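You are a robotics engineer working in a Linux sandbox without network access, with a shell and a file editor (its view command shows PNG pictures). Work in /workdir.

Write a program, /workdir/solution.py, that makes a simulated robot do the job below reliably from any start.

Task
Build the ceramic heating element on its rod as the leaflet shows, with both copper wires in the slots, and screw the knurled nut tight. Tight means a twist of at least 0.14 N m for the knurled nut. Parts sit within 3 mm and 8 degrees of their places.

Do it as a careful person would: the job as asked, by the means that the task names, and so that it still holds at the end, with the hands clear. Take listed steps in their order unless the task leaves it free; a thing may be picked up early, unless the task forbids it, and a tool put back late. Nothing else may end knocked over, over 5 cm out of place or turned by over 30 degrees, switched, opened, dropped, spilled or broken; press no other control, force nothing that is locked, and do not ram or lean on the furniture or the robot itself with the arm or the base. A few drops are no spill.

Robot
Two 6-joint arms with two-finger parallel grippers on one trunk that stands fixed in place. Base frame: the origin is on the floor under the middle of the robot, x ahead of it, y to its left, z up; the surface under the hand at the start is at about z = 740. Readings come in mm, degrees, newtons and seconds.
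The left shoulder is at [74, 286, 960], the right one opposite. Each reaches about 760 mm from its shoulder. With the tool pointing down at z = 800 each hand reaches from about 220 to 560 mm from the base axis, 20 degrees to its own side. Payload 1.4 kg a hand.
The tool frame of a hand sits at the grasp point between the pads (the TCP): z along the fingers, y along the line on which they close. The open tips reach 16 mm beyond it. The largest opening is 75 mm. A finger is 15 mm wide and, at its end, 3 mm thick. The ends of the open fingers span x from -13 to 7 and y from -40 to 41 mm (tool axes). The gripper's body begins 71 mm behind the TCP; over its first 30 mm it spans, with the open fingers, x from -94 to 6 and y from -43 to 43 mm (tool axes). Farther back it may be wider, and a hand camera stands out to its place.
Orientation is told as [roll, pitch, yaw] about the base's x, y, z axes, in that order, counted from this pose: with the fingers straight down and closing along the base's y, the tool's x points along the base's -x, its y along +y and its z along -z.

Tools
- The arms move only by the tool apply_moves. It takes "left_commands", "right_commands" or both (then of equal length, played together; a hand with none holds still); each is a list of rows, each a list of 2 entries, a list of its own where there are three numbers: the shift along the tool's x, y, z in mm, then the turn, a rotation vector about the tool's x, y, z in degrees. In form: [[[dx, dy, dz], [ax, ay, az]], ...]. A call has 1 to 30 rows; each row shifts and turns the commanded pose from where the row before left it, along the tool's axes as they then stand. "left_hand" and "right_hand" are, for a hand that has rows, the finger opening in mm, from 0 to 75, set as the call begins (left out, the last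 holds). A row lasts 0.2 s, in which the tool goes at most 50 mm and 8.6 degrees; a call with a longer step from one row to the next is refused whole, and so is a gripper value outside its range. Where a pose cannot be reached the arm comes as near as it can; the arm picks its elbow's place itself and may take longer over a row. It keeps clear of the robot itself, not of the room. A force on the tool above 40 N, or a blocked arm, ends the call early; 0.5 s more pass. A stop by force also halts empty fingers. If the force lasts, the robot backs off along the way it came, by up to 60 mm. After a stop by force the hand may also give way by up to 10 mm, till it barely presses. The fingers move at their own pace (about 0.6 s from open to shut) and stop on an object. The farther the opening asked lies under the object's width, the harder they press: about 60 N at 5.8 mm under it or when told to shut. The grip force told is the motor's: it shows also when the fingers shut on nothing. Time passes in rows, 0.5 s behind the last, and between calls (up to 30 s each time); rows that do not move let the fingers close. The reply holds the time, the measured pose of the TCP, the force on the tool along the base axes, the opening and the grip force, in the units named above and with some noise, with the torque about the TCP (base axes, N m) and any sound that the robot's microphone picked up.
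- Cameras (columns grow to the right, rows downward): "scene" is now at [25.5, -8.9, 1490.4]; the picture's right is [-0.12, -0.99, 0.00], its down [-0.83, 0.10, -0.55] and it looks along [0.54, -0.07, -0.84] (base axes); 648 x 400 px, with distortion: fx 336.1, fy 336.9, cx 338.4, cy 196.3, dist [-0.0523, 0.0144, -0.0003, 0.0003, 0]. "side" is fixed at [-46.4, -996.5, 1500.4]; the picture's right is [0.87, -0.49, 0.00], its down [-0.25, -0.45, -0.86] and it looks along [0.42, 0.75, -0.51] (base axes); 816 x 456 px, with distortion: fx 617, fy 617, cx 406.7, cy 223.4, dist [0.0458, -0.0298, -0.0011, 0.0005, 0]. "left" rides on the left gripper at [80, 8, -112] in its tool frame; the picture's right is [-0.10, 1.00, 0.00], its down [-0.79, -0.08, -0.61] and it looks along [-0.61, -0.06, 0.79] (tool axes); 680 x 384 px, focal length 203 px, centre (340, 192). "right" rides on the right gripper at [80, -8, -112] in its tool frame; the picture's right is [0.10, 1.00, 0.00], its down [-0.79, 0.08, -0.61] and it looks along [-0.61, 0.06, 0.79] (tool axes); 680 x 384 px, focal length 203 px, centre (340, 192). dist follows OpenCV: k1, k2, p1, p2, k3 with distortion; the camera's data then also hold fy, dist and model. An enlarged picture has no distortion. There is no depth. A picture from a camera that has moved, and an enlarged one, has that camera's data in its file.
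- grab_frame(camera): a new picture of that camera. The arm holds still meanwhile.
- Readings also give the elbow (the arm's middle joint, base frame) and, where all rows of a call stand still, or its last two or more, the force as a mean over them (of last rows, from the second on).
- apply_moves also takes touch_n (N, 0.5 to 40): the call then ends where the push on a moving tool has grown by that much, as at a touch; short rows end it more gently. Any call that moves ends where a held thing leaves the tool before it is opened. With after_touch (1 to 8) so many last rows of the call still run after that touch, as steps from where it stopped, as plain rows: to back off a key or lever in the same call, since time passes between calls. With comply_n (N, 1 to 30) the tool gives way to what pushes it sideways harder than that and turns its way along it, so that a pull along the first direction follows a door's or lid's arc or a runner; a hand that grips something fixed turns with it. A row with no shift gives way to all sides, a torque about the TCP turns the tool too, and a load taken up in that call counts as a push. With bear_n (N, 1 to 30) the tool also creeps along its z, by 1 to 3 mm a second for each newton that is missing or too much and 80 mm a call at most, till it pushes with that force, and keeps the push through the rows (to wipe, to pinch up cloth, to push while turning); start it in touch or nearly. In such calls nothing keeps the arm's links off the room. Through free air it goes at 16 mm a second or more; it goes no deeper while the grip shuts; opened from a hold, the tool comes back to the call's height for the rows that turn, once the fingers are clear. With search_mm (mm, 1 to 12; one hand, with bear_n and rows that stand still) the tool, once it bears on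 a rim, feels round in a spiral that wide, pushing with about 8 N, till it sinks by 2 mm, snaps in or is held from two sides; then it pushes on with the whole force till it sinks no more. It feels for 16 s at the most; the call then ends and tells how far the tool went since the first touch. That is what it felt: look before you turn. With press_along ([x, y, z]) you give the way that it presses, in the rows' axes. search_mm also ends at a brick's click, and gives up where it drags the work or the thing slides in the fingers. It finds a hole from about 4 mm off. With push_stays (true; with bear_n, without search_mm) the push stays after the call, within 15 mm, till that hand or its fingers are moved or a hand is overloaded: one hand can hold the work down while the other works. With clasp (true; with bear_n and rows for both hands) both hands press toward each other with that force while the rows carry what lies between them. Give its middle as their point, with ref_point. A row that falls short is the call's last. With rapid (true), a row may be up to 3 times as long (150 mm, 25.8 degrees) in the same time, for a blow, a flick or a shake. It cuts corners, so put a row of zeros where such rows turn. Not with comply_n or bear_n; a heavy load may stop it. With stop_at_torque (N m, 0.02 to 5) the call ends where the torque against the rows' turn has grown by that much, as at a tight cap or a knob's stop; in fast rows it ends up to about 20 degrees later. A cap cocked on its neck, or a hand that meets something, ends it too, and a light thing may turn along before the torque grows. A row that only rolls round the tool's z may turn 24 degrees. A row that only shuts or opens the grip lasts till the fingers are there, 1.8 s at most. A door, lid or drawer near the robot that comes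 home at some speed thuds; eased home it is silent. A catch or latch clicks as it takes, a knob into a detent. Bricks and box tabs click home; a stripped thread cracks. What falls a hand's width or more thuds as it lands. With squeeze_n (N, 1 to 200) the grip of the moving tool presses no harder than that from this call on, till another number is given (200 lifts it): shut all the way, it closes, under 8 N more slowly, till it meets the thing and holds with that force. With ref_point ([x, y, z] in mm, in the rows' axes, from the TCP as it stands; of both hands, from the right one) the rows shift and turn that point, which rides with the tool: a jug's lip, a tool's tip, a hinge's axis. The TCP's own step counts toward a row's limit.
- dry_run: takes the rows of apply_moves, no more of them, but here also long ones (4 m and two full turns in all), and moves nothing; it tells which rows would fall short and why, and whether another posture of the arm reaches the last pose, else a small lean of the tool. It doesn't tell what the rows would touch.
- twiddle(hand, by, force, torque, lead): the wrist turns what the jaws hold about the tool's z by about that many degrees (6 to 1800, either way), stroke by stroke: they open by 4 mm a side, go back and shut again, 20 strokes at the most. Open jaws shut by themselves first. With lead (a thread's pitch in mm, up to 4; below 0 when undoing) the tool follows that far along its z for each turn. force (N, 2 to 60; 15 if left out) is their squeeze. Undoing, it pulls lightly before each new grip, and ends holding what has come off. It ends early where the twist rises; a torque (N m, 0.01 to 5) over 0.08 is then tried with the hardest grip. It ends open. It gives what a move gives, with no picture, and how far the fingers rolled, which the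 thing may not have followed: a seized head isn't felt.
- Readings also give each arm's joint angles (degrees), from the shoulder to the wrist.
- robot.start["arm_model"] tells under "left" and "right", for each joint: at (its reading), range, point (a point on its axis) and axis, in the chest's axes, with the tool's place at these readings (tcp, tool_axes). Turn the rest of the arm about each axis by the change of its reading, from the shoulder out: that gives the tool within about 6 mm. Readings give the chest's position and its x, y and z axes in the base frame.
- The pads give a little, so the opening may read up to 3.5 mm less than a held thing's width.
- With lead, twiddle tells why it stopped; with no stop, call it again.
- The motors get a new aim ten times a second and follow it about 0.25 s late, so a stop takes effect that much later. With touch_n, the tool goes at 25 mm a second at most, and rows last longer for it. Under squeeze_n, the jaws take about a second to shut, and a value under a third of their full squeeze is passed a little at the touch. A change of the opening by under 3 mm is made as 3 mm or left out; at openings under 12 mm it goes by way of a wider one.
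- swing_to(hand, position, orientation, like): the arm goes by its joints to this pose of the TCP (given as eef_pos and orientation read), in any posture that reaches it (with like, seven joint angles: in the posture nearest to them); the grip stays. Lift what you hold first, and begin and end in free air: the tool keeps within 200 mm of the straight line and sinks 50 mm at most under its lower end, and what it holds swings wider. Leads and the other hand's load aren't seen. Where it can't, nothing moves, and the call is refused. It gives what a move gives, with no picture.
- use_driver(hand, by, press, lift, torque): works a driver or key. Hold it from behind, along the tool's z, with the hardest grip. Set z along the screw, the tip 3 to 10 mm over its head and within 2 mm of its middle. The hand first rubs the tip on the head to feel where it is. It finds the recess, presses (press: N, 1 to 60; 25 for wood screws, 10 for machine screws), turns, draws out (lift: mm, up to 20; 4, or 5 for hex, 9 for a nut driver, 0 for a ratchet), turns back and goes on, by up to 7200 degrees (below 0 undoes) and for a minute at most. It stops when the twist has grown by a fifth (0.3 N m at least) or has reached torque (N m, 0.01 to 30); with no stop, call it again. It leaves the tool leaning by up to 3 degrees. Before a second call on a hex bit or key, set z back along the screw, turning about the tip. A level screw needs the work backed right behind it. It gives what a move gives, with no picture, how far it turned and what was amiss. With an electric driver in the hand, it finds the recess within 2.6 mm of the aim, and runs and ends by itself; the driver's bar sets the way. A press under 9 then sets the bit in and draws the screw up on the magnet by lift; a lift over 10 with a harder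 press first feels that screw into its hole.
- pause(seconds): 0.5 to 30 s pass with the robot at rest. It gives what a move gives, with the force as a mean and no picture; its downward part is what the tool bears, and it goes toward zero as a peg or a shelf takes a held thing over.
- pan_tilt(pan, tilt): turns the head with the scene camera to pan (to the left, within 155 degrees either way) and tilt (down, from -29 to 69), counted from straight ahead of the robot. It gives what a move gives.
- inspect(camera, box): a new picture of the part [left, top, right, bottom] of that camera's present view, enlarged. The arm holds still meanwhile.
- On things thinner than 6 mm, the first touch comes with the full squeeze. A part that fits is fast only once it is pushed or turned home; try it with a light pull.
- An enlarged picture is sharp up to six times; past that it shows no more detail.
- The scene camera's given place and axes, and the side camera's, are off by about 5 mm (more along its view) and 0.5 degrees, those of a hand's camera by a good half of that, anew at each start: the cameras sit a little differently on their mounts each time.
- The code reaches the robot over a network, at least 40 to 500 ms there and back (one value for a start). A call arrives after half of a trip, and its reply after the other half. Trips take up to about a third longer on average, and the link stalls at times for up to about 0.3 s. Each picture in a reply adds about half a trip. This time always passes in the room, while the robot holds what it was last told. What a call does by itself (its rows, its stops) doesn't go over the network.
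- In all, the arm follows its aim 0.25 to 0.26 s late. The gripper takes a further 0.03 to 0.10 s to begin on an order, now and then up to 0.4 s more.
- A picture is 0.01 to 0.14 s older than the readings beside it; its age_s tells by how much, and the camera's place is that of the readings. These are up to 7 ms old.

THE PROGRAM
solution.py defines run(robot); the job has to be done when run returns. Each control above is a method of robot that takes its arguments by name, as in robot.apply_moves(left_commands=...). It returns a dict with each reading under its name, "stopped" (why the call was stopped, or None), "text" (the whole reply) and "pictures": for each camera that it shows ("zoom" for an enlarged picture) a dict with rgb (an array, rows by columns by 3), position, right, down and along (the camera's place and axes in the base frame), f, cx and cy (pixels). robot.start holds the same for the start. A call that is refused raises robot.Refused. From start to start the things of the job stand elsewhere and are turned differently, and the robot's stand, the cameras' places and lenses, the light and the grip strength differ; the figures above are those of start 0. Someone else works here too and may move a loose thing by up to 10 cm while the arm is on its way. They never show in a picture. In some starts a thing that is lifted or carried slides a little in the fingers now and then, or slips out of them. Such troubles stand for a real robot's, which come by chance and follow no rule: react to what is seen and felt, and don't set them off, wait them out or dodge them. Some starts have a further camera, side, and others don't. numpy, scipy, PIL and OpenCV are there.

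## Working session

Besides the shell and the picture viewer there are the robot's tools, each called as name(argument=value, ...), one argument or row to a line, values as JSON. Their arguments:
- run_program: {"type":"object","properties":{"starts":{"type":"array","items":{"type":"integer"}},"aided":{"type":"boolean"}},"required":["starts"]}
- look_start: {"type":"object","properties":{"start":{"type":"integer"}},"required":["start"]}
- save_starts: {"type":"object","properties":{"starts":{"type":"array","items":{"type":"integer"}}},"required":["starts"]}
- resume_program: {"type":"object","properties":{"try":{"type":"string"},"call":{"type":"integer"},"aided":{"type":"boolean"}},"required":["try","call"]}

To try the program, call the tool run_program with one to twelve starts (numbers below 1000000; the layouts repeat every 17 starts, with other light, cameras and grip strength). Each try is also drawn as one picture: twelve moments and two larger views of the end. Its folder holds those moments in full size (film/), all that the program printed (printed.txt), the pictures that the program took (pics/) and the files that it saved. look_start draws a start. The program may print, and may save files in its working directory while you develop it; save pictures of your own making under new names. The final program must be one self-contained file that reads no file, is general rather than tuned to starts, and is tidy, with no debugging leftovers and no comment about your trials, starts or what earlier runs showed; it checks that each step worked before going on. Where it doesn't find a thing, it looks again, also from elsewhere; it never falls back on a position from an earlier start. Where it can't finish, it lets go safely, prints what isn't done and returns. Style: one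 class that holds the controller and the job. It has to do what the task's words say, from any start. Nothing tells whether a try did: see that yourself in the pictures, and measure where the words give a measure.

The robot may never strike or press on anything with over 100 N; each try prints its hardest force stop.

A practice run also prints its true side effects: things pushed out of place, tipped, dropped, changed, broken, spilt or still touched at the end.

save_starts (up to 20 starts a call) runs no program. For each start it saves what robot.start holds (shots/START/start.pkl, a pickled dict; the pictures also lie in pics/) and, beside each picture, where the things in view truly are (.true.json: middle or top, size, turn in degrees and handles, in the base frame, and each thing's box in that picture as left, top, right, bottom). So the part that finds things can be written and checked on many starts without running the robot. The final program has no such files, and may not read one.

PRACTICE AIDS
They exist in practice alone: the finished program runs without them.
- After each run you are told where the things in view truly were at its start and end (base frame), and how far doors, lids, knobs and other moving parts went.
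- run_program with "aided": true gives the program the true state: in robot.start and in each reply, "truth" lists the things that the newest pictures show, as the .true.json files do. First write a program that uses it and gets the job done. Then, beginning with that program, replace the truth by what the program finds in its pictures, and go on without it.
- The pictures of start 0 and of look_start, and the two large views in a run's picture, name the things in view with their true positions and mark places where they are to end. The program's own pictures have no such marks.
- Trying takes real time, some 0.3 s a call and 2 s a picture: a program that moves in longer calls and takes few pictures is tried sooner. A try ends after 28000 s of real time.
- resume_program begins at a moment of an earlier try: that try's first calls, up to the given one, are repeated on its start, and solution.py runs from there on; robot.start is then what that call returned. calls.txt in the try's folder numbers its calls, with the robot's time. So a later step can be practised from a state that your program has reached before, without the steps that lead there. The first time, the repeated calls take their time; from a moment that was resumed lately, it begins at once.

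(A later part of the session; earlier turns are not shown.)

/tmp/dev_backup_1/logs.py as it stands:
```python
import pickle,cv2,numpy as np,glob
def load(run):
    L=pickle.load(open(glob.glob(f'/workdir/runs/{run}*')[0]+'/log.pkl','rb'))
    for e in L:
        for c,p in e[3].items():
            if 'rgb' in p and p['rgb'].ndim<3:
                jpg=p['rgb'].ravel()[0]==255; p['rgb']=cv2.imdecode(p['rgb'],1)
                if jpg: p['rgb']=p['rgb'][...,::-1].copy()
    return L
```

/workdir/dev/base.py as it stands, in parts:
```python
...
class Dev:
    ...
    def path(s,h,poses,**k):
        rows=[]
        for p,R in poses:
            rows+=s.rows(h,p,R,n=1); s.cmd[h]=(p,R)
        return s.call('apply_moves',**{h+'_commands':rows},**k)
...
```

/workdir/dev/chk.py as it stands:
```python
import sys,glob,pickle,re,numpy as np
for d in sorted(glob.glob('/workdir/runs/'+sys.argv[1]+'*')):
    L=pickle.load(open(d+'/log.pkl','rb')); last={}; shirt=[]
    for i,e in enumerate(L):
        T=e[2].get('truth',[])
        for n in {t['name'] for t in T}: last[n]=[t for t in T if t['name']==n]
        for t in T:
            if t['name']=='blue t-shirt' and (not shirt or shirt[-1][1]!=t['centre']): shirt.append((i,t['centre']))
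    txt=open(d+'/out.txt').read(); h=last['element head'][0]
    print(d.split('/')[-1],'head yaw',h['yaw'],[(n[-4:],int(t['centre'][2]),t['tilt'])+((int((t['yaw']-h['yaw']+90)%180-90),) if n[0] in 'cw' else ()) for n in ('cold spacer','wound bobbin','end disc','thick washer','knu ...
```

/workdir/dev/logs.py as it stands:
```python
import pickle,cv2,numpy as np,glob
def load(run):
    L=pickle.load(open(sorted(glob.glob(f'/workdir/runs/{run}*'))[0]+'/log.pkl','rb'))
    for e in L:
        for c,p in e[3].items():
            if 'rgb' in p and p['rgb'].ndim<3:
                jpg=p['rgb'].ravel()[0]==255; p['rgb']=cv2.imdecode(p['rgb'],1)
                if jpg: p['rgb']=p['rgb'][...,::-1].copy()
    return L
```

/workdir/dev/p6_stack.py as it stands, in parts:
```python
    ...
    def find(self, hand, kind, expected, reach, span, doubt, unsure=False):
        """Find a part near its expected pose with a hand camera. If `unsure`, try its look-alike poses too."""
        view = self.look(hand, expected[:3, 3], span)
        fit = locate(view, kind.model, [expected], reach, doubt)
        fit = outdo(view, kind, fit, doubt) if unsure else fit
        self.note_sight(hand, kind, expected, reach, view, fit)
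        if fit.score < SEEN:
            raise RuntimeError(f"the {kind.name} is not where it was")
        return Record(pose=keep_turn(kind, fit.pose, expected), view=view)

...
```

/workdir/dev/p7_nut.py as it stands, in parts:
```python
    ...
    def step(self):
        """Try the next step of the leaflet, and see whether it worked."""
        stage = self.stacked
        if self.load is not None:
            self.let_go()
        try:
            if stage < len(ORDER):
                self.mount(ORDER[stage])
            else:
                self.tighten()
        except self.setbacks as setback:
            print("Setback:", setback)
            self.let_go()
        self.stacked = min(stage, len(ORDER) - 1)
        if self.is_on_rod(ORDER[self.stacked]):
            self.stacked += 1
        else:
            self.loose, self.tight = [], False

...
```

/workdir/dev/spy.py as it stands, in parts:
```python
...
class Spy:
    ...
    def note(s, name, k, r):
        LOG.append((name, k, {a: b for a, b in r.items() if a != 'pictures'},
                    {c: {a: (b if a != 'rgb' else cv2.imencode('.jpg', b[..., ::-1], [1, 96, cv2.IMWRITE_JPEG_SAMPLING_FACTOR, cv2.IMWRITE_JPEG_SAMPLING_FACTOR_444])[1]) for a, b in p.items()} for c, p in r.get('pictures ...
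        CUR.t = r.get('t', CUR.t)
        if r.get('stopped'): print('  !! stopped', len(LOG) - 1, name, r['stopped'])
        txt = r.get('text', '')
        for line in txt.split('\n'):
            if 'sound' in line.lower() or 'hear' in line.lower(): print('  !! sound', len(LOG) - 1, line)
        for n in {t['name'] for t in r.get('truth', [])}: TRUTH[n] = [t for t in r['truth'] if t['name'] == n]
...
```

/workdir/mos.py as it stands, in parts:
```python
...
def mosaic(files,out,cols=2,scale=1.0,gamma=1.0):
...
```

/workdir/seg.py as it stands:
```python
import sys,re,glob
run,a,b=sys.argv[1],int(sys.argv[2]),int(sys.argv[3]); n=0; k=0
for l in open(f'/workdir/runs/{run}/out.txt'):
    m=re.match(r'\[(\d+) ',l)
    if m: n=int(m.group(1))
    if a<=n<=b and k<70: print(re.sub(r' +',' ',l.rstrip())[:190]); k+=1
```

run_program(
  starts=[216,208,224,228,229,230,232,236,222,223],
  aided=true,
)

```text
start 216: the program ran to its end; ended at 982 s after 560 calls; force stops 0; side effects: ce spacer was dropped, not set down; ce bobbin1 was dropped, not set down; ce bobbin2 was dropped, not set down; picture: runs/028_start216/film.png
truly, at the start (base frame, mm): cold spacer middle [612.0, -145.0, 763.0], turned -179.0 degrees; wound bobbin middle [523.0, 342.0, 766.0], turned -173.0 degrees; wound bobbin middle [414.0, 196.0, 766.0], turned 95.0 degrees; wound bobbin middle [510.0, 410.0, 754.0], turned 21.0 degrees; end disc middle [550.0, -110.0, 767.0], turned -90.0 degrees; thick washer middle [460.0, -10.0, 763.0], turned -90.0 degrees; knurled nut middle [445.0, -136.0, 759.0], turned -7.0 degrees; element head middle [520.0, 100.0, 833.0], turned -90.0 degrees; element kit board middle [520.0, 100.0, 754.0], turned -90.0 degrees; blue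 t-shirt middle [472.0, -348.0, 784.0], its own corners (two of the hem, then the upper outer ends) [[378.0, -356.0, 743.0], [482.0, -329.0, 742.0], [391.0, -476.0, 752.0], [403.0, -288.0, 741.0]], the middle of its top edge [582.0, -379.0, 744.0], 12% lying open
truly, at the end (base frame, mm): cold spacer middle [520.0, 100.0, 789.0], turned -91.0 degrees; wound bobbin middle [521.0, 101.0, 842.0], turned 91.0 degrees; wound bobbin middle [521.0, 100.0, 814.0], turned 92.0 degrees; wound bobbin middle [521.0, 100.0, 870.0], turned -89.0 degrees; end disc middle [521.0, 101.0, 890.0], turned -164.0 degrees; thick washer middle [521.0, 101.0, 898.0], turned 173.0 degrees; knurled nut middle [521.0, 100.0, 914.0], turned 2.0 degrees; blue t-shirt middle [472.0, -348.0, 784.0], its own corners (two of the hem, then the upper outer ends) [[378.0, -356.0, 743.0], [482.0, -329.0, 742.0], [391.0, -476.0, 752.0], [403.0, -288.0, 741.0]], the middle of its top edge [582.0, -379.0, 744.0], 12% lying open; folded blue t-shirt middle [381.0, -702.0, 769.0], turned -89.0 degrees; folded blue t-shirt middle [387.0, -698.0, 749.0], turned -91.0 degrees

start 208: the program ran to its end; ended at 988 s after 585 calls; force stops 0; side effects: ce bobbin2 was dropped, not set down; ce bobbin0 was dropped, not set down; ce spacer was dropped, not set down; picture: runs/028_start208/film.png
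truly, at the start (base frame, mm): cold spacer middle [569.0, -308.0, 751.0], turned -11.0 degrees; wound bobbin middle [573.0, -81.0, 766.0], turned 169.0 degrees; wound bobbin middle [461.0, 229.0, 766.0], turned -165.0 degrees; wound bobbin middle [584.0, 214.0, 766.0], turned 56.0 degrees; end disc middle [550.0, -210.0, 767.0], turned -90.0 degrees; thick washer middle [460.0, -110.0, 763.0], turned -90.0 degrees; knurled nut middle [370.0, -33.0, 747.0], turned 41.0 degrees; blue t-shirt middle [472.0, -448.0, 784.0], its own corners (two of the hem, then the upper outer ends) [[378.0, -456.0, 743.0], [482.0, -429.0, 742.0], [391.0, -576.0, 752.0], [403.0, -388.0, 741.0]], the middle of its top edge [582.0, -479.0, 744.0], 12% lying open; element head middle [520.0, 0.0, 833.0], turned -90.0 degrees; element kit board middle [520.0, 0.0, 754.0], turned -90.0 degrees
truly, at the end (base frame, mm): cold spacer middle [520.0, 1.0, 789.0], turned -90.0 degrees; wound bobbin middle [520.0, 1.0, 870.0], turned -90.0 degrees; wound bobbin middle [520.0, 1.0, 842.0], turned 90.0 degrees; wound bobbin middle [520.0, 1.0, 814.0], turned 90.0 degrees; end disc middle [520.0, 1.0, 890.0], turned -52.0 degrees; thick washer middle [520.0, 1.0, 898.0], turned -83.0 degrees; knurled nut middle [520.0, 0.0, 914.0], turned -39.0 degrees; blue t-shirt middle [472.0, -448.0, 784.0], its own corners (two of the hem, then the upper outer ends) [[378.0, -456.0, 743.0], [482.0, -429.0, 742.0], [391.0, -576.0, 752.0], [403.0, -388.0, 741.0]], the middle of its top edge [582.0, -479.0, 744.0], 12% lying open

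start 224: the program ran to its end; ended at 1050 s after 617 calls; force stops 0; side effects: ce bobbin2 was dropped, not set down; ce bobbin1 was dropped, not set down; ce spacer was dropped, not set down; picture: runs/028_start224/film.png
truly, at the start (base frame, mm): cold spacer middle [624.0, -198.0, 763.0], turned -177.0 degrees; wound bobbin middle [472.0, 154.0, 766.0], turned 71.0 degrees; wound bobbin middle [408.0, 180.0, 766.0], turned -130.0 degrees; wound bobbin middle [525.0, 188.0, 766.0], turned -2.0 degrees; end disc middle [550.0, -210.0, 767.0], turned -90.0 degrees; thick washer middle [460.0, -110.0, 763.0], turned -90.0 degrees; knurled nut middle [372.0, -66.0, 747.0], turned 1.0 degrees; element head middle [520.0, 0.0, 833.0], turned -90.0 degrees; element kit board middle [520.0, 0.0, 754.0], turned -90.0 degrees; blue t-shirt middle [472.0, -448.0, 784.0], its own corners (two of the hem, then the upper outer ends) [[378.0, -456.0, 743.0], [482.0, -429.0, 742.0], [391.0, -576.0, 752.0], [403.0, -388.0, 741.0]], the middle of its top edge [582.0, -479.0, 744.0], 12% lying open
truly, at the end (base frame, mm): cold spacer middle [521.0, -1.0, 789.0], turned 87.0 degrees; wound bobbin middle [521.0, 0.0, 842.0], turned 89.0 degrees; wound bobbin middle [521.0, -1.0, 814.0], turned -91.0 degrees; wound bobbin middle [520.0, 0.0, 870.0], turned -91.0 degrees; end disc middle [521.0, -2.0, 890.0], turned -76.0 degrees; thick washer middle [520.0, -1.0, 898.0], turned -157.0 degrees; knurled nut middle [521.0, -1.0, 914.0], turned -13.0 degrees; blue t-shirt middle [472.0, -446.0, 781.0], its own corners (two of the hem, then the upper outer ends) [[378.0, -455.0, 743.0], [483.0, -428.0, 742.0], [392.0, -577.0, 752.0], [403.0, -388.0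, 741.0]], the middle of its top edge [582.0, -480.0, 744.0], 12% lying open

start 228: the program ran to its end; ended at 2758 s after 753 calls; force stops 0; side effects: ce bobbin2 broken; ce spacer was dropped, not set down; ce bobbin1 was dropped, not set down; picture: runs/028_start228/film.png
truly, at the start (base frame, mm): cold spacer middle [630.0, 21.0, 763.0], turned -130.0 degrees; wound bobbin middle [638.0, -77.0, 766.0], turned 67.0 degrees; wound bobbin middle [430.0, 197.0, 766.0], turned -140.0 degrees; wound bobbin middle [539.0, 85.0, 766.0], turned -39.0 degrees; end disc middle [550.0, -210.0, 767.0], turned -90.0 degrees; thick washer middle [460.0, -110.0, 763.0], turned -90.0 degrees; knurled nut middle [402.0, -158.0, 759.0], turned 49.0 degrees; blue t-shirt middle [472.0, -448.0, 784.0], its own corners (two of the hem, then the upper outer ends) [[378.0, -456.0, 743.0], [482.0, -429.0, 742.0], [391.0, -576.0, 752.0], [403.0, -388.0, 741.0]], the middle of its top edge [582.0, -479.0, 744.0], 12% lying open; element head middle [520.0, 0.0, 833.0], turned -90.0 degrees; element kit board middle [520.0, 0.0, 754.0], turned -90.0 degrees; folded blue t-shirt middle [381.0, -802.0, 769.0], turned -89.0 degrees; folded blue t-shirt middle [387.0, -798.0, 749.0], turned -91.0 degrees
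truly, at the end (base frame, mm): cold spacer middle [519.0, -1.0, 789.0], turned 88.0 degrees; wound bobbin middle [519.0, 0.0, 842.0], turned 89.0 degrees; wound bobbin middle [519.0, 0.0, 814.0], turned -91.0 degrees; wound bobbin middle [-8066.0, -7952.0, -60003.0], turned 119.0 degrees; end disc middle [550.0, -210.0, 767.0], turned -90.0 degrees; thick washer middle [460.0, -110.0, 763.0], turned -90.0 degrees; knurled nut middle [402.0, -158.0, 759.0], turned 49.0 degrees; blue t-shirt middle [472.0, -448.0, 784.0], its own corners (two of the hem, then the upper outer ends) [[378.0, -456.0, 743.0], [482.0, -429.0, 742.0], [391.0, -576.0, 752.0], [403.0, -388.0, 741.0]], the middle of its top edge [582.0, -479.0, 744.0], 12% lying open

start 229: the program ran to its end; ended at 1090 s after 606 calls; force stops 0; side effects: ce spacer was dropped, not set down; ce bobbin2 was dropped, not set down; ce bobbin1 was dropped, not set down; picture: runs/028_start229/film.png
truly, at the start (base frame, mm): cold spacer middle [631.0, 189.0, 763.0], turned 15.0 degrees; wound bobbin middle [552.0, 241.0, 766.0], turned 51.0 degrees; wound bobbin middle [540.0, 125.0, 766.0], turned 151.0 degrees; wound bobbin middle [447.0, 208.0, 766.0], turned -11.0 degrees; end disc middle [550.0, -210.0, 767.0], turned -90.0 degrees; thick washer middle [460.0, -110.0, 763.0], turned -90.0 degrees; knurled nut middle [400.0, 37.0, 759.0], turned -75.0 degrees; element head middle [520.0, 0.0, 833.0], turned -90.0 degrees; element kit board middle [520.0, 0.0, 754.0], turned -90.0 degrees; blue t-shirt middle [472.0, -448.0, 784.0], its own corners (two of the hem, then the upper outer ends) [[378.0, -456.0, 743.0], [482.0, -429.0, 742.0], [391.0, -576.0, 752.0], [403.0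, -388.0, 741.0]], the middle of its top edge [582.0, -479.0, 744.0], 12% lying open
truly, at the end (base frame, mm): cold spacer middle [519.0, 0.0, 789.0], turned 88.0 degrees; wound bobbin middle [519.0, 0.0, 842.0], turned 91.0 degrees; wound bobbin middle [519.0, -1.0, 870.0], turned 91.0 degrees; wound bobbin middle [519.0, 0.0, 814.0], turned -91.0 degrees; end disc middle [520.0, -1.0, 890.0], turned -23.0 degrees; thick washer middle [519.0, -1.0, 898.0], turned 152.0 degrees; knurled nut middle [520.0, 0.0, 914.0], turned -24.0 degrees; blue t-shirt middle [472.0, -446.0, 781.0], its own corners (two of the hem, then the upper outer ends) [[378.0, -455.0, 743.0], [483.0, -428.0, 742.0], [392.0, -578.0, 752.0], [402.0, -388.0, 741.0]], the middle of its top edge [582.0, -480.0, 744.0], 12% lying open

start 230: the program ran to its end; ended at 2353 s after 839 calls; force stops 0; side effects: ce spacer was dropped, not set down; ce bobbin1 was dropped, not set down; picture: runs/028_start230/film.png
truly, at the start (base frame, mm): cold spacer middle [415.0, 204.0, 763.0], turned 168.0 degrees; wound bobbin middle [639.0, 39.0, 766.0], turned 137.0 degrees; wound bobbin middle [401.0, 139.0, 766.0], turned 95.0 degrees; wound bobbin middle [622.0, -62.0, 766.0], turned 75.0 degrees; end disc middle [550.0, -160.0, 767.0], turned -90.0 degrees; thick washer middle [460.0, -60.0, 763.0], turned -90.0 degrees; knurled nut middle [466.0, -231.0, 749.0], turned -84.0 degrees; blue t-shirt middle [472.0, -398.0, 784.0], its own corners (two of the hem, then the upper outer ends) [[378.0, -406.0, 743.0], [482.0, -379.0, 742.0], [391.0, -526.0, 752.0], [403.0, -338.0, 741.0]], the middle of its top edge [582.0, -429.0, 744.0], 12% lying open; element head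 middle [520.0, 50.0, 833.0], turned -90.0 degrees; element kit board middle [520.0, 50.0, 754.0], turned -90.0 degrees; folded blue t-shirt middle [381.0, -752.0, 769.0], turned -89.0 degrees; folded blue t-shirt middle [387.0, -748.0, 749.0], turned -91.0 degrees
truly, at the end (base frame, mm): cold spacer middle [520.0, 49.0, 789.0], turned -86.0 degrees; wound bobbin middle [521.0, 49.0, 842.0], turned 88.0 degrees; wound bobbin middle [520.0, 48.0, 870.0], turned 87.0 degrees; wound bobbin middle [520.0, 49.0, 814.0], turned 88.0 degrees; end disc middle [520.0, 48.0, 890.0], turned -84.0 degrees; thick washer middle [520.0, 49.0, 898.0], turned -143.0 degrees; knurled nut middle [520.0, 49.0, 914.0], turned -150.0 degrees; blue t-shirt middle [472.0, -396.0, 782.0], its own corners (two of the hem, then the upper outer ends) [[378.0, -406.0, 743.0], [482.0, -379.0, 742.0], [391.0, -527.0, 752.0], [403.0, -338.0, 741.0]], the middle of its top edge [582.0, -429.0, 744.0], 12% lying open

start 232: the program ran to its end; ended at 1126 s after 666 calls; force stops 0; side effects: ce bobbin0 was dropped, not set down; ce spacer was dropped, not set down; picture: runs/028_start232/film.png
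truly, at the start (base frame, mm): cold spacer middle [567.0, -207.0, 763.0], turned -16.0 degrees; wound bobbin middle [453.0, 157.0, 766.0], turned 130.0 degrees; wound bobbin middle [376.0, 120.0, 761.0], turned -122.0 degrees; wound bobbin middle [634.0, 117.0, 766.0], turned 152.0 degrees; end disc middle [550.0, -260.0, 767.0], turned -90.0 degrees; thick washer middle [460.0, -160.0, 763.0], turned -90.0 degrees; knurled nut middle [391.0, -80.0, 759.0], turned -35.0 degrees; element head middle [520.0, -50.0, 833.0], turned -90.0 degrees; element kit board middle [520.0, -50.0, 754.0], turned -90.0 degrees; blue t-shirt middle [472.0, -498.0, 784.0], its own corners (two of the hem, then the upper outer ends) [[378.0, -506.0, 743.0], [482.0, -479.0, 742.0], [391.0, -626.0, 752.0], [403.0, -438.0, 741.0]], the middle of its top edge [582.0, -529.0, 744.0], 12% lying open
truly, at the end (base frame, mm): cold spacer middle [521.0, -50.0, 789.0], turned -90.0 degrees; wound bobbin middle [520.0, -50.0, 870.0], turned 89.0 degrees; wound bobbin middle [520.0, -51.0, 842.0], turned 88.0 degrees; wound bobbin middle [520.0, -51.0, 814.0], turned 89.0 degrees; end disc middle [520.0, -51.0, 890.0], turned -20.0 degrees; thick washer middle [521.0, -50.0, 898.0], turned -145.0 degrees; knurled nut middle [520.0, -50.0, 914.0], turned 176.0 degrees; blue t-shirt middle [472.0, -495.0, 780.0], its own corners (two of the hem, then the upper outer ends) [[377.0, -506.0, 743.0], [483.0, -478.0, 742.0], [392.0, -628.0, 752.0], [403.0, -438.0, 741.0]], the middle of its top edge [582.0, -530.0, 744.0], 12% lying open

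start 236: the program ran to its end; ended at 1258 s after 649 calls; force stops 0; side effects: ce spacer was dropped, not set down; ce bobbin2 was dropped, not set down; picture: runs/028_start236/film.png
truly, at the start (base frame, mm): cold spacer middle [635.0, 111.0, 763.0], turned 38.0 degrees; wound bobbin middle [627.0, -75.0, 766.0], turned 78.0 degrees; wound bobbin middle [474.0, 232.0, 766.0], turned -26.0 degrees; wound bobbin middle [477.0, 336.0, 760.0], turned -81.0 degrees; end disc middle [550.0, -160.0, 767.0], turned -90.0 degrees; thick washer middle [460.0, -60.0, 763.0], turned -90.0 degrees; knurled nut middle [425.0, -3.0, 759.0], turned -110.0 degrees; blue t-shirt middle [472.0, -398.0, 784.0], its own corners (two of the hem, then the upper outer ends) [[378.0, -406.0, 743.0], [482.0, -379.0, 742.0], [391.0, -526.0, 752.0], [403.0, -338.0, 741.0]], the middle of its top edge [582.0, -429.0, 744.0], 12% lying open; element head middle [520.0, 50.0, 833.0], turned -90.0 degrees; element kit board middle [520.0, 50.0, 754.0], turned -90.0 degrees; folded blue t-shirt middle [381.0, -752.0, 769.0], turned -89.0 degrees; folded blue t-shirt middle [387.0, -748.0, 749.0], turned -91.0 degrees
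truly, at the end (base frame, mm): cold spacer middle [520.0, 50.0, 789.0], turned -89.0 degrees; wound bobbin middle [519.0, 50.0, 842.0], turned 91.0 degrees; wound bobbin middle [520.0, 51.0, 814.0], turned -89.0 degrees; wound bobbin middle [520.0, 51.0, 870.0], turned 91.0 degrees; end disc middle [519.0, 50.0, 890.0], turned -165.0 degrees; thick washer middle [520.0, 50.0, 898.0], turned -97.0 degrees; knurled nut middle [520.0, 50.0, 914.0], turned -171.0 degrees; blue t-shirt middle [472.0, -398.0, 784.0], its own corners (two of the hem, then the upper outer ends) [[378.0, -406.0, 743.0], [482.0, -379.0, 742.0], [391.0, -526.0, 752.0], [403.0, -338.0, 741.0]], the middle of its top edge [582.0, -429.0, 744.0], 12% lying open

start 222: the program ran to its end; ended at 955 s after 687 calls; force stops 0; side effects: ce bobbin0 was dropped, not set down; ce bobbin1 was dropped, not set down; ce spacer was dropped, not set down; picture: runs/028_start222/film.png
truly, at the start (base frame, mm): cold spacer middle [503.0, 117.0, 763.0], turned 6.0 degrees; wound bobbin middle [411.0, 176.0, 766.0], turned 101.0 degrees; wound bobbin middle [479.0, 189.0, 766.0], turned 7.0 degrees; wound bobbin middle [569.0, -74.0, 766.0], turned -65.0 degrees; end disc middle [550.0, -210.0, 767.0], turned -90.0 degrees; thick washer middle [460.0, -110.0, 763.0], turned -90.0 degrees; knurled nut middle [509.0, -163.0, 759.0], turned -168.0 degrees; blue t-shirt middle [472.0, -448.0, 784.0], its own corners (two of the hem, then the upper outer ends) [[378.0, -456.0, 743.0], [482.0, -429.0, 742.0], [391.0, -576.0, 752.0], [403.0, -388.0, 741.0]], the middle of its top edge [582.0, -479.0, 744.0], 12% lying open; element head middle [520.0, 0.0, 833.0], turned -90.0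 degrees; element kit board middle [520.0, 0.0, 754.0], turned -90.0 degrees; folded blue t-shirt middle [381.0, -802.0, 769.0], turned -89.0 degrees; folded blue t-shirt middle [387.0, -798.0, 749.0], turned -91.0 degrees
truly, at the end (base frame, mm): cold spacer middle [521.0, -1.0, 789.0], turned 92.0 degrees; wound bobbin middle [520.0, 0.0, 814.0], turned 90.0 degrees; wound bobbin middle [520.0, -1.0, 870.0], turned 89.0 degrees; wound bobbin middle [520.0, -1.0, 842.0], turned -91.0 degrees; end disc middle [520.0, -1.0, 890.0], turned -4.0 degrees; thick washer middle [467.0, -116.0, 760.0], turned -91.0 degrees; knurled nut middle [509.0, -163.0, 759.0], turned -168.0 degrees; blue t-shirt middle [472.0, -447.0, 781.0], its own corners (two of the hem, then the upper outer ends) [[378.0, -456.0, 743.0], [482.0, -428.0, 742.0], [392.0, -577.0, 752.0], [402.0, -388.0, 741.0]], the middle of its top edge [582.0, -480.0, 744.0], 12% lying open

start 223: the program ran to its end; ended at 1624 s after 758 calls; force stops 0; side effects: none; picture: runs/028_start223/film.png
truly, at the start (base frame, mm): cold spacer middle [513.0, 13.0, 763.0], turned -66.0 degrees; wound bobbin middle [608.0, -222.0, 766.0], turned 89.0 degrees; wound bobbin middle [471.0, 128.0, 766.0], turned 112.0 degrees; wound bobbin middle [625.0, -94.0, 766.0], turned 67.0 degrees; end disc middle [550.0, -310.0, 767.0], turned -90.0 degrees; thick washer middle [460.0, -210.0, 763.0], turned -90.0 degrees; knurled nut middle [394.0, -264.0, 759.0], turned 111.0 degrees; element head middle [520.0, -100.0, 833.0], turned -90.0 degrees; element kit board middle [520.0, -100.0, 754.0], turned -90.0 degrees; blue t-shirt middle [472.0, -548.0, 784.0], its own corners (two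 of the hem, then the upper outer ends) [[378.0, -556.0, 743.0], [482.0, -529.0, 742.0], [391.0, -676.0, 752.0], [403.0, -488.0, 741.0]], the middle of its top edge [582.0, -579.0, 744.0], 12% lying open
truly, at the end (base frame, mm): cold spacer middle [521.0, -100.0, 789.0], turned -95.0 degrees; wound bobbin middle [520.0, -99.0, 842.0], turned 89.0 degrees; wound bobbin middle [520.0, -100.0, 814.0], turned 88.0 degrees; wound bobbin middle [520.0, -99.0, 870.0], turned 89.0 degrees; end disc middle [520.0, -100.0, 890.0], turned -130.0 degrees; thick washer middle [520.0, -100.0, 898.0], turned 104.0 degrees; knurled nut middle [520.0, -100.0, 914.0], turned 82.0 degrees; blue t-shirt middle [472.0, -544.0, 779.0], its own corners (two of the hem, then the upper outer ends) [[378.0, -555.0, 743.0], [482.0, -528.0, 742.0], [392.0, -678.0, 752.0], [403.0, -488.0, 741.0]], the middle of its top edge [582.0, -580.0, 744.0], 12% lying open
```

```bash
cd /workdir; for d in runs/028*; do echo "== ${d#*start} $(grep CALIB $d/out.txt | sed 's/.*CALIB//' | tr -d '\n' | sed 's/  */ /g')"; grep -E "Setback|REGRASP|ENTER.*False|Trace|Not done|Stopped|sound" $d/out.txt | sed -E 's/  */ /g; s/Setback: //; s/ yaw.*//; s/stopped in row.*left the tool.*/SLIP/; s/\[([0-9]+) [0-9]+s\] PLAN \w+ /\1 /; s/wound |cold |thick |knurled |end |the //g; s/ is not where it was/ NW/; s/!! sound//; s/heard: //; s/\. / /g; s/row //' | uniq -c | sed -E 's/^ *1 //; s/^ *([0-9]+) /\1x /' | tr '\n' ';' | cut -c1-1100; echo; done
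```

```text
== 208  left 4 [-5.7 0.1 4.5] right 4 [-0.1 -1.5 -2. ]
DROP spacer 16 of 18 at [507 2 979.];135x thud;DROP bobbin 4 of 13 at [574 228 979.];256x thud;DROP bobbin 8 of 17 at [542 -53 979.];288x bobbin [ 483 -106 772.] right REGRASP;291x bobbin [ 483 -109 772.] right REGRASP;381x thud;DROP disc 7 of 13 at [ 527 -122 979.];456x thud;DROP washer 4 of 10 at [ 443 -111 979.];526x thud;DROP nut 5 of 15 at [372 -28 979.];

== 216  left 4 [-2. -7.1 2.3] right 4 [ 5.2 0.9 -5.3]
50x thud;DROP spacer 4 of 17 at [ 597 -165 979.];137x thud;DROP bobbin 6 of 11 at [460 144 979.];257x thud;DROP bobbin 4 of 21 at [523 402 979.];341x thud;DROP disc 5 of 12 at [539 -77 979.];DROP washer 1 of 10 at [465 -20 890.];DROP nut 0 of 17 at [ 452 -147 865.];[531 906s] ENTER nut False [-0.6 3.4 -2.7];

== 222  left 4 [-1.2 -0.4 -0.7] right 4 [-3.8 1.2 2.5]
46x thud;DROP spacer 10 of 17 at [505 48 979.];134x thud;DROP bobbin 9 of 13 at [480 42 979.];246x thud;DROP bobbin 4 of 18 at [477 179 979.];DROP disc 0 of 12 at [ 542 -216 865.];344x disc [ 501 -223 758.] right REGRASP;378x disc [ 449 -243 770.] right REGRASP;DROP washer 1 of 10 at [ 450 -122 890.];494x washer [707 217 751.] left REGRASP;washer NW;519x washer [687 -97 750.] right REGRASP;washer NW;543x washer [ 687 -203 751.] right REGRASP;washer NW;568x washer [703 115 750.] left REGRASP;washer NW;607x washer [ 610 -219 763.] right REGRASP;washer NW;632x washer [707 215 751.] left REGRASP;washer NW;658x washer [ 687 -203 751.] right REGRASP;washer NW;no washer that can be grasped is in sight;Not done: put on washer, put on nut, tighten nut.;

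== 223  left 4 [-0.6 0.8 -4.7] right 4 [-0.8 1. -0.6]
52x thud;DROP spacer 3 of 10 at [509 1 950.];85x spacer [530 23 770.] right REGRASP;spacer NW;DROP bobbin 1 of 13 at [464 121 893.];DROP bobbin 1 of 9 at [ 607 -102 889.];356x bobbin [ 616 -103 766.] right REGRASP;452x thud;DROP disc 4 of 13 at [ 543 -320 979.];484x disc [ 496 -306 758.] right REGRASP;523x disc [ 482 -326 770.] right REGRASP;606x thud;DROP washer 3 of 10 at [ 452 -217 949.];washer does not show in fingers;647x thud;703x thud;DROP nut 13 of 21 at [ 464 -172 979.];

== 224  left 4 [ 0.7 -0.4 -0.2] right 4 [ 3.4 1.5 -4.4]
59x thud;DROP spacer 14 of 17 at [529 -7 979.];93x spacer [ 490 -276 758.] right REGRASP;189x thud;DROP bobbin 6 of 13 at [445 152 979.];328x thud;DROP bobbin 3 of 17 at [529 200 949.];412x thud;DROP disc 9 of 13 at [532 -50 979.];DROP washer 0 of 15 at [ 469 -104 850.];560x thud;DROP nut 7 of 11 at [456 -13 979.];

== 228  left 4 [ 0.4 -3.1 1.7] right 4 [-2.3 1. 7. ]
45x thud;DROP spacer 6 of 11 at [554 28 979.];129x thud;DROP bobbin 6 of 13 at [446 147 979.];239x thud;DROP bobbin 9 of 13 at [515 29 979.];241x crash;282x bobbin [394 258 771.] left REGRASP;bobbin NW;336x bobbin [ 395 -242 770.] right REGRASP;3x bobbin NW;no bobbin that can be grasped is in sight;586x bobbin [609 24 775.] left REGRASP;bobbin NW;2x no bobbin that can be grasped is in sight;Not done: put on bobbin, put on disc, put on washer, put on nut, tighten nut.;

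== 229  left 4 [-2.1 0.5 0.7] right 4 [-1.8 1.4 2.9]
51x thud;DROP spacer 10 of 15 at [548 54 979.];134x thud;DROP bobbin 6 of 17 at [459 158 979.];[188 360s] ENTER bobbin False [ 0.4 3.4 -0.1];263x thud;DROP bobbin 7 of 14 at [530 66 979.];336x thud;DROP disc 3 of 12 at [ 542 -219 949.];360x disc [ 508 -219 758.] right REGRASP;399x disc [ 470 -234 770.] right REGRASP;479x thud;DROP washer 5 of 10 at [469 -92 979.];549x thud;DROP nut 9 of 13 at [482 -2 979.];

== 230  left 4 [ 2.5 -2.2 -7.5] right 4 [ 0.2 0.8 -4.8]
43x thud;DROP spacer 12 of 19 at [470 113 979.];[100 211s] ENTER spacer False [0.4 1.9 1.5];DROP bobbin 0 of 11 at [389 143 861.];SLIP;257x bobbin [632 43 766.] left REGRASP;right hand fell short;496x bobbin [329 151 760.] right REGRASP;499x bobbin [358 145 760.] right REGRASP;548x thud;DROP bobbin 4 of 13 at [ 446 -157 979.];623x thud;DROP disc 6 of 12 at [528 -84 979.];699x thud;DROP washer 7 of 10 at [495 30 979.];777x thud;DROP nut 14 of 22 at [485 -55 979.];

== 232  left 4 [ 0.4 -2.8 -2.4] right 4 [ 1.8 -0.1 -0. ]
46x thud;DROP spacer 11 of 16 at [531 -94 979.];126x thud;DROP bobbin 10 of 13 at [506 -18 979.];274x thud;DROP bobbin 9 of 13 at [504 21 979.];304x bobbin [476 54 770.] right REGRASP;390x thud;DROP disc 6 of 13 at [ 539 -194 979.];461x thud;DROP washer 7 of 14 at [ 476 -120 979.];DROP nut 1 of 10 at [389 -83 888.];558x nut [271 -70 747.] left REGRASP;SLIP;593x nut [480 46 765.] right REGRASP;

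== 236  left 4 [ 1.5 -1.3 -2.1] right 4 [ 2.8 -0.5 -2.4]
49x thud;DROP spacer 10 of 13 at [530 58 979.];134x thud;DROP bobbin 2 of 14 at [469 233 917.];252x thud;DROP bobbin 6 of 15 at [477 280 979.];282x bobbin [486 304 771.] left REGRASP;bobbin NW;313x bobbin [486 304 771.] left REGRASP;bobbin NW;438x thud;DROP disc 5 of 13 at [ 541 -139 979.];512x thud;DROP washer 7 of 10 at [499 22 979.];595x thud;DROP nut 10 of 19 at [464 21 979.];
```

```bash
cd /workdir && python3 dev/chk.py 028 2>&1 | sed 's/head yaw.*\] \[\] //' ; python3 seg.py 028_start222 470 494 | sed 's/  */ /g' | cut -c1-170; echo; python3 seg.py 028_start222 570 607 | sed 's/  */ /g' | cut -c1-170
```

```text
028_start208 []
028_start216 []
028_start222 [(358, [0.0, 0.0, -1.0]), (359, [0.0, 1.0, -2.0]), (360, [0.0, 1.0, -3.0])]
028_start223 [(368, [0.0, 1.0, -1.0]), (369, [0.0, 2.0, -2.0]), (370, [0.0, 2.0, -3.0])]
028_start224 [(62, [0.0, 0.0, -1.0]), (416, [0.0, 1.0, -2.0]), (418, [1.0, 2.0, -2.0])]
028_start228 []
028_start229 [(322, [0.0, 0.0, -1.0]), (323, [0.0, 1.0, -1.0]), (325, [-1.0, 1.0, -1.0])]
028_start230 [(607, [0.0, 1.0, -1.0]), (764, [0.0, 2.0, -3.0]), (765, [1.0, 2.0, -2.0])]
028_start232 [(393, [0.0, 0.0, -1.0]), (394, [0.0, 1.0, -2.0]), (396, [0.0, 2.0, -3.0])]
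028_start236 []
[471 712s] lower [29.5 6. ] False [497.3 209.7 761.9] lag 9.2 [-0.4, 0.0, 2.4]
[476 718s] SEAT thick washer -0.03 off 27.2 [ 12.4 21.9 10.4 4.9 -15.2 0.9] [(467, -116, 760, -91, 45)] [(520, 0, 833, -90, 0)]
[476 718s] STEP 5
[487 718s] found knurled nut 0.8 [ 507. -173. 762.] tilt 2 [(509, -163, 759, -168, 0)]
[488 718s] found thick washer 0.41 [694. 115. 759.] tilt 53 [(467, -116, 760, -91, 45)]
[490 718s] found thick washer 0.51 [679. -82. 760.] tilt 48 [(467, -116, 760, -91, 45)]
[491 718s] found thick washer 0.42 [661. -95. 779.] tilt 48 [(467, -116, 760, -91, 45)]
[491 718s] found thick washer 0.42 [ 697. -130. 777.] tilt 93 [(467, -116, 760, -91, 45)]
[492 718s] found thick washer 0.53 [675. 206. 786.] tilt 83 [(467, -116, 760, -91, 45)]
[493 718s] found thick washer 0.41 [674. -16. 754.] tilt 49 [(467, -116, 760, -91, 45)]
[493 718s] found thick washer 0.4 [ 656. -153. 767.] tilt 49 [(467, -116, 760, -91, 45)]
[493 718s] found thick washer 0.41 [ 693. -129. 772.] tilt 93 [(467, -116, 760, -91, 45)]
[493 718s] SURVEY [(' nut', 509, -174, 759), ('sher', 707, 217, 751)]
[494 718s] PLAN thick washer [707. 217. 751.] left REGRASP yaw -49 lean 42 cost 33.7 [ 5. 0. 14.] 2.3

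[570 820s] sight l washer 30 sc 0.41 ag 0.41 [23.6 -6.4 2.9 -1.6 -4.7 -0.9] grip [20.5 3.2 65.1] gap 41.9 [(467, -116, 760, -91, 45)]
Setback: the thick washer is not where it was
[576 828s] SEAT thick washer 0.01 off 27.6 [ 12.8 22. 10.8 6.3 -18.9 0.9] [(467, -116, 760, -91, 45)] [(520, 0, 833, -90, 0)]
[576 828s] STEP 5
[583 828s] found thick washer 0.42 [ 464. -125. 765.] tilt 45 [(467, -116, 760, -91, 45)]
[585 828s] found thick washer 0.41 [667. -82. 760.] tilt 49 [(467, -116, 760, -91, 45)]
[585 828s] found thick washer 0.42 [ 675. -198. 774.] tilt 85 [(467, -116, 760, -91, 45)]
[586 828s] found thick washer 0.46 [692. -85. 747.] tilt 48 [(467, -116, 760, -91, 45)]
[587 828s] found thick washer 0.4 [686. 112. 769.] tilt 53 [(467, -116, 760, -91, 45)]
[587 828s] found thick washer 0.44 [ 698. -197. 747.] tilt 86 [(467, -116, 760, -91, 45)]
[588 828s] found knurled nut 0.79 [ 507. -173. 762.] tilt 1 [(509, -163, 759, -168, 0)]
[588 828s] found thick washer 0.42 [ 463. -125. 768.] tilt 45 [(467, -116, 760, -91, 45)]
[588 828s] found thick washer 0.41 [696. 114. 758.] tilt 53 [(467, -116, 760, -91, 45)]
[590 828s] found thick washer 0.51 [683. -70. 758.] tilt 48 [(467, -116, 760, -91, 45)]
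[590 828s] found thick washer 0.42 [658. -63. 771.] tilt 49 [(467, -116, 760, -91, 45)]
[590 828s] found thick washer 0.42 [ 698. -131. 776.] tilt 93 [(467, -116, 760, -91, 45)]
[590 828s] found thick washer 0.43 [694. -57. 777.] tilt 89 [(467, -116, 760, -91, 45)]
[592 828s] found thick washer 0.5 [ 664. -113. 776.] tilt 48 [(467, -116, 760, -91, 45)]
[592 828s] found thick washer 0.53 [ 661. -195. 780.] tilt 85 [(467, -116, 760, -91, 45)]
[597 846s] found thick washer 0.46 [704. 89. 747.] tilt 39 [(467, -116, 760, -91, 45)]
[601 846s] found thick washer 0.55 [682. 145. 789.] tilt 85 [(467, -116, 760, -91, 45)]
[602 846s] found thick washer 0.42 [690. 12. 782.] tilt 101 [(467, -116, 760, -91, 45)]
[604 846s] found thick washer 0.48 [671. 213. 786.] tilt 93 [(467, -116, 760, -91, 45)]
[606 846s] found thick washer 0.43 [ 711. -413. 770.] tilt 80 [(467, -116, 760, -91, 45)]
[606 846s] found thick washer 0.5 [671. -64. 787.] tilt 38 [(467, -116, 760, -91, 45)]
[606 846s] found thick washer 0.51 [ 576. -161. 774.] tilt 99 [(467, -116, 760, -91, 45)]
[606 846s] found thick washer 0.52 [ 595. -197. 778.] tilt 99 [(467, -116, 760, -91, 45)]
[606 846s] found thick washer 0.51 [ 559. -131. 773.] tilt 99 [(467, -116, 760, -91, 45)]
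[606 846s] found thick washer 0.45 [737. 131. 774.] tilt 86 [(467, -116, 760, -91, 45)]
[606 846s] found thick washer 0.52 [684. -73. 776.] tilt 38 [(467, -116, 760, -91, 45)]
[606 846s] found thick washer 0.42 [691. -8. 757.] tilt 40 [(467, -116, 760, -91, 45)]
[606 846s] SURVEY [(' nut', 509, -174, 759), ('sher', 610, -219, 763)]
[607 846s] PLAN thick washer [ 610. -219. 763.] right REGRASP yaw 27 lean 46 cost 8.7 [ 4. 0. 12.] 4.5
```

```bash
cd /workdir && python3 seg.py 028_start222 455 472 | sed 's/  */ /g' | cut -c1-150; python3 seg.py 028_start229 310 326 | sed 's/  */ /g' | cut -c1-150 | grep -E "PLAN|settle"; python3 seg.py 028_start230 600 610 | grep PLAN;  python3 seg.py 028_start230 755 766 | grep PLAN; python3 seg.py 028_start222 340 360 | grep -E "PLAN|SET|lower"; python3 seg.py 028_start232 388 397 | grep -E "PLAN|SET|lower"; python3 - <<'E'
import sys; sys.path.insert(0,'dev')
from lib import *
L=load('028_start222')
ims=[L[i][3]['zoom']['rgb'][...,::-1] for i in (477,583,595,606)]
mosaic([(255*(i/255.)**.7).astype(np.uint8) for i in ims],'pics/m1.png',2)
E
```

```text
[456 694s] settle 2 True [-0.8 0.8 1.4 0.1 -0.2 -0.2]
[457 694s] sight l washer 8 sc 0.84 ag 0.78 [-0.3 1.2 -0.5 -0. 0. -0. ] grip [ 4. 0.8 11.7] gap 42.9 [(460, -110, 763, -90, 0)]
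[460 697s] sight l washer 8 sc 0.76 ag 0.56 [-0.2 -1. -0. -0.6 -0.1 0. ] grip [ 4.1 -0.3 11.7] gap 19.5 [(457, -107, 803, -97, 1)]
Setback: DROP thick washer row 1 of 10 at [ 450. -122. 890.]
[464 702s] SET DOWN
[471 712s] lower [29.5 6. ] False [497.3 209.7 761.9] lag 9.2 [-0.4, 0.0, 2.4]
[310 587s] settle 1 True [ 0.2 -0.4 -2.1 -0. 0.1 0.1]
[321 602s] PLAN end disc [ 552. -221. 767.] right direct yaw 58 lean 46 cost 0.0 [2. 0. 9.] 1.9
[325 613s] settle 1 True [-1. 0.1 -2.5 -0. 0.5 0. ]
[606 1875s] PLAN end disc [ 547. -152. 767.] right direct yaw 57 lean 46 cost 0.0 [2. 0. 9.] 1.1
[758 2173s] PLAN knurled nut [ 462. -221. 753.] right direct yaw -9 lean 24 cost 1.1 [ 5. -0. 13.] 1.1
[344 514s] PLAN end disc [ 501. -223. 758.] right REGRASP yaw 40 lean 50 cost 23.5 [ 6. 0. 13.] 14.4
[357 544s] SET DOWN
[392 733s] SET DOWN
```

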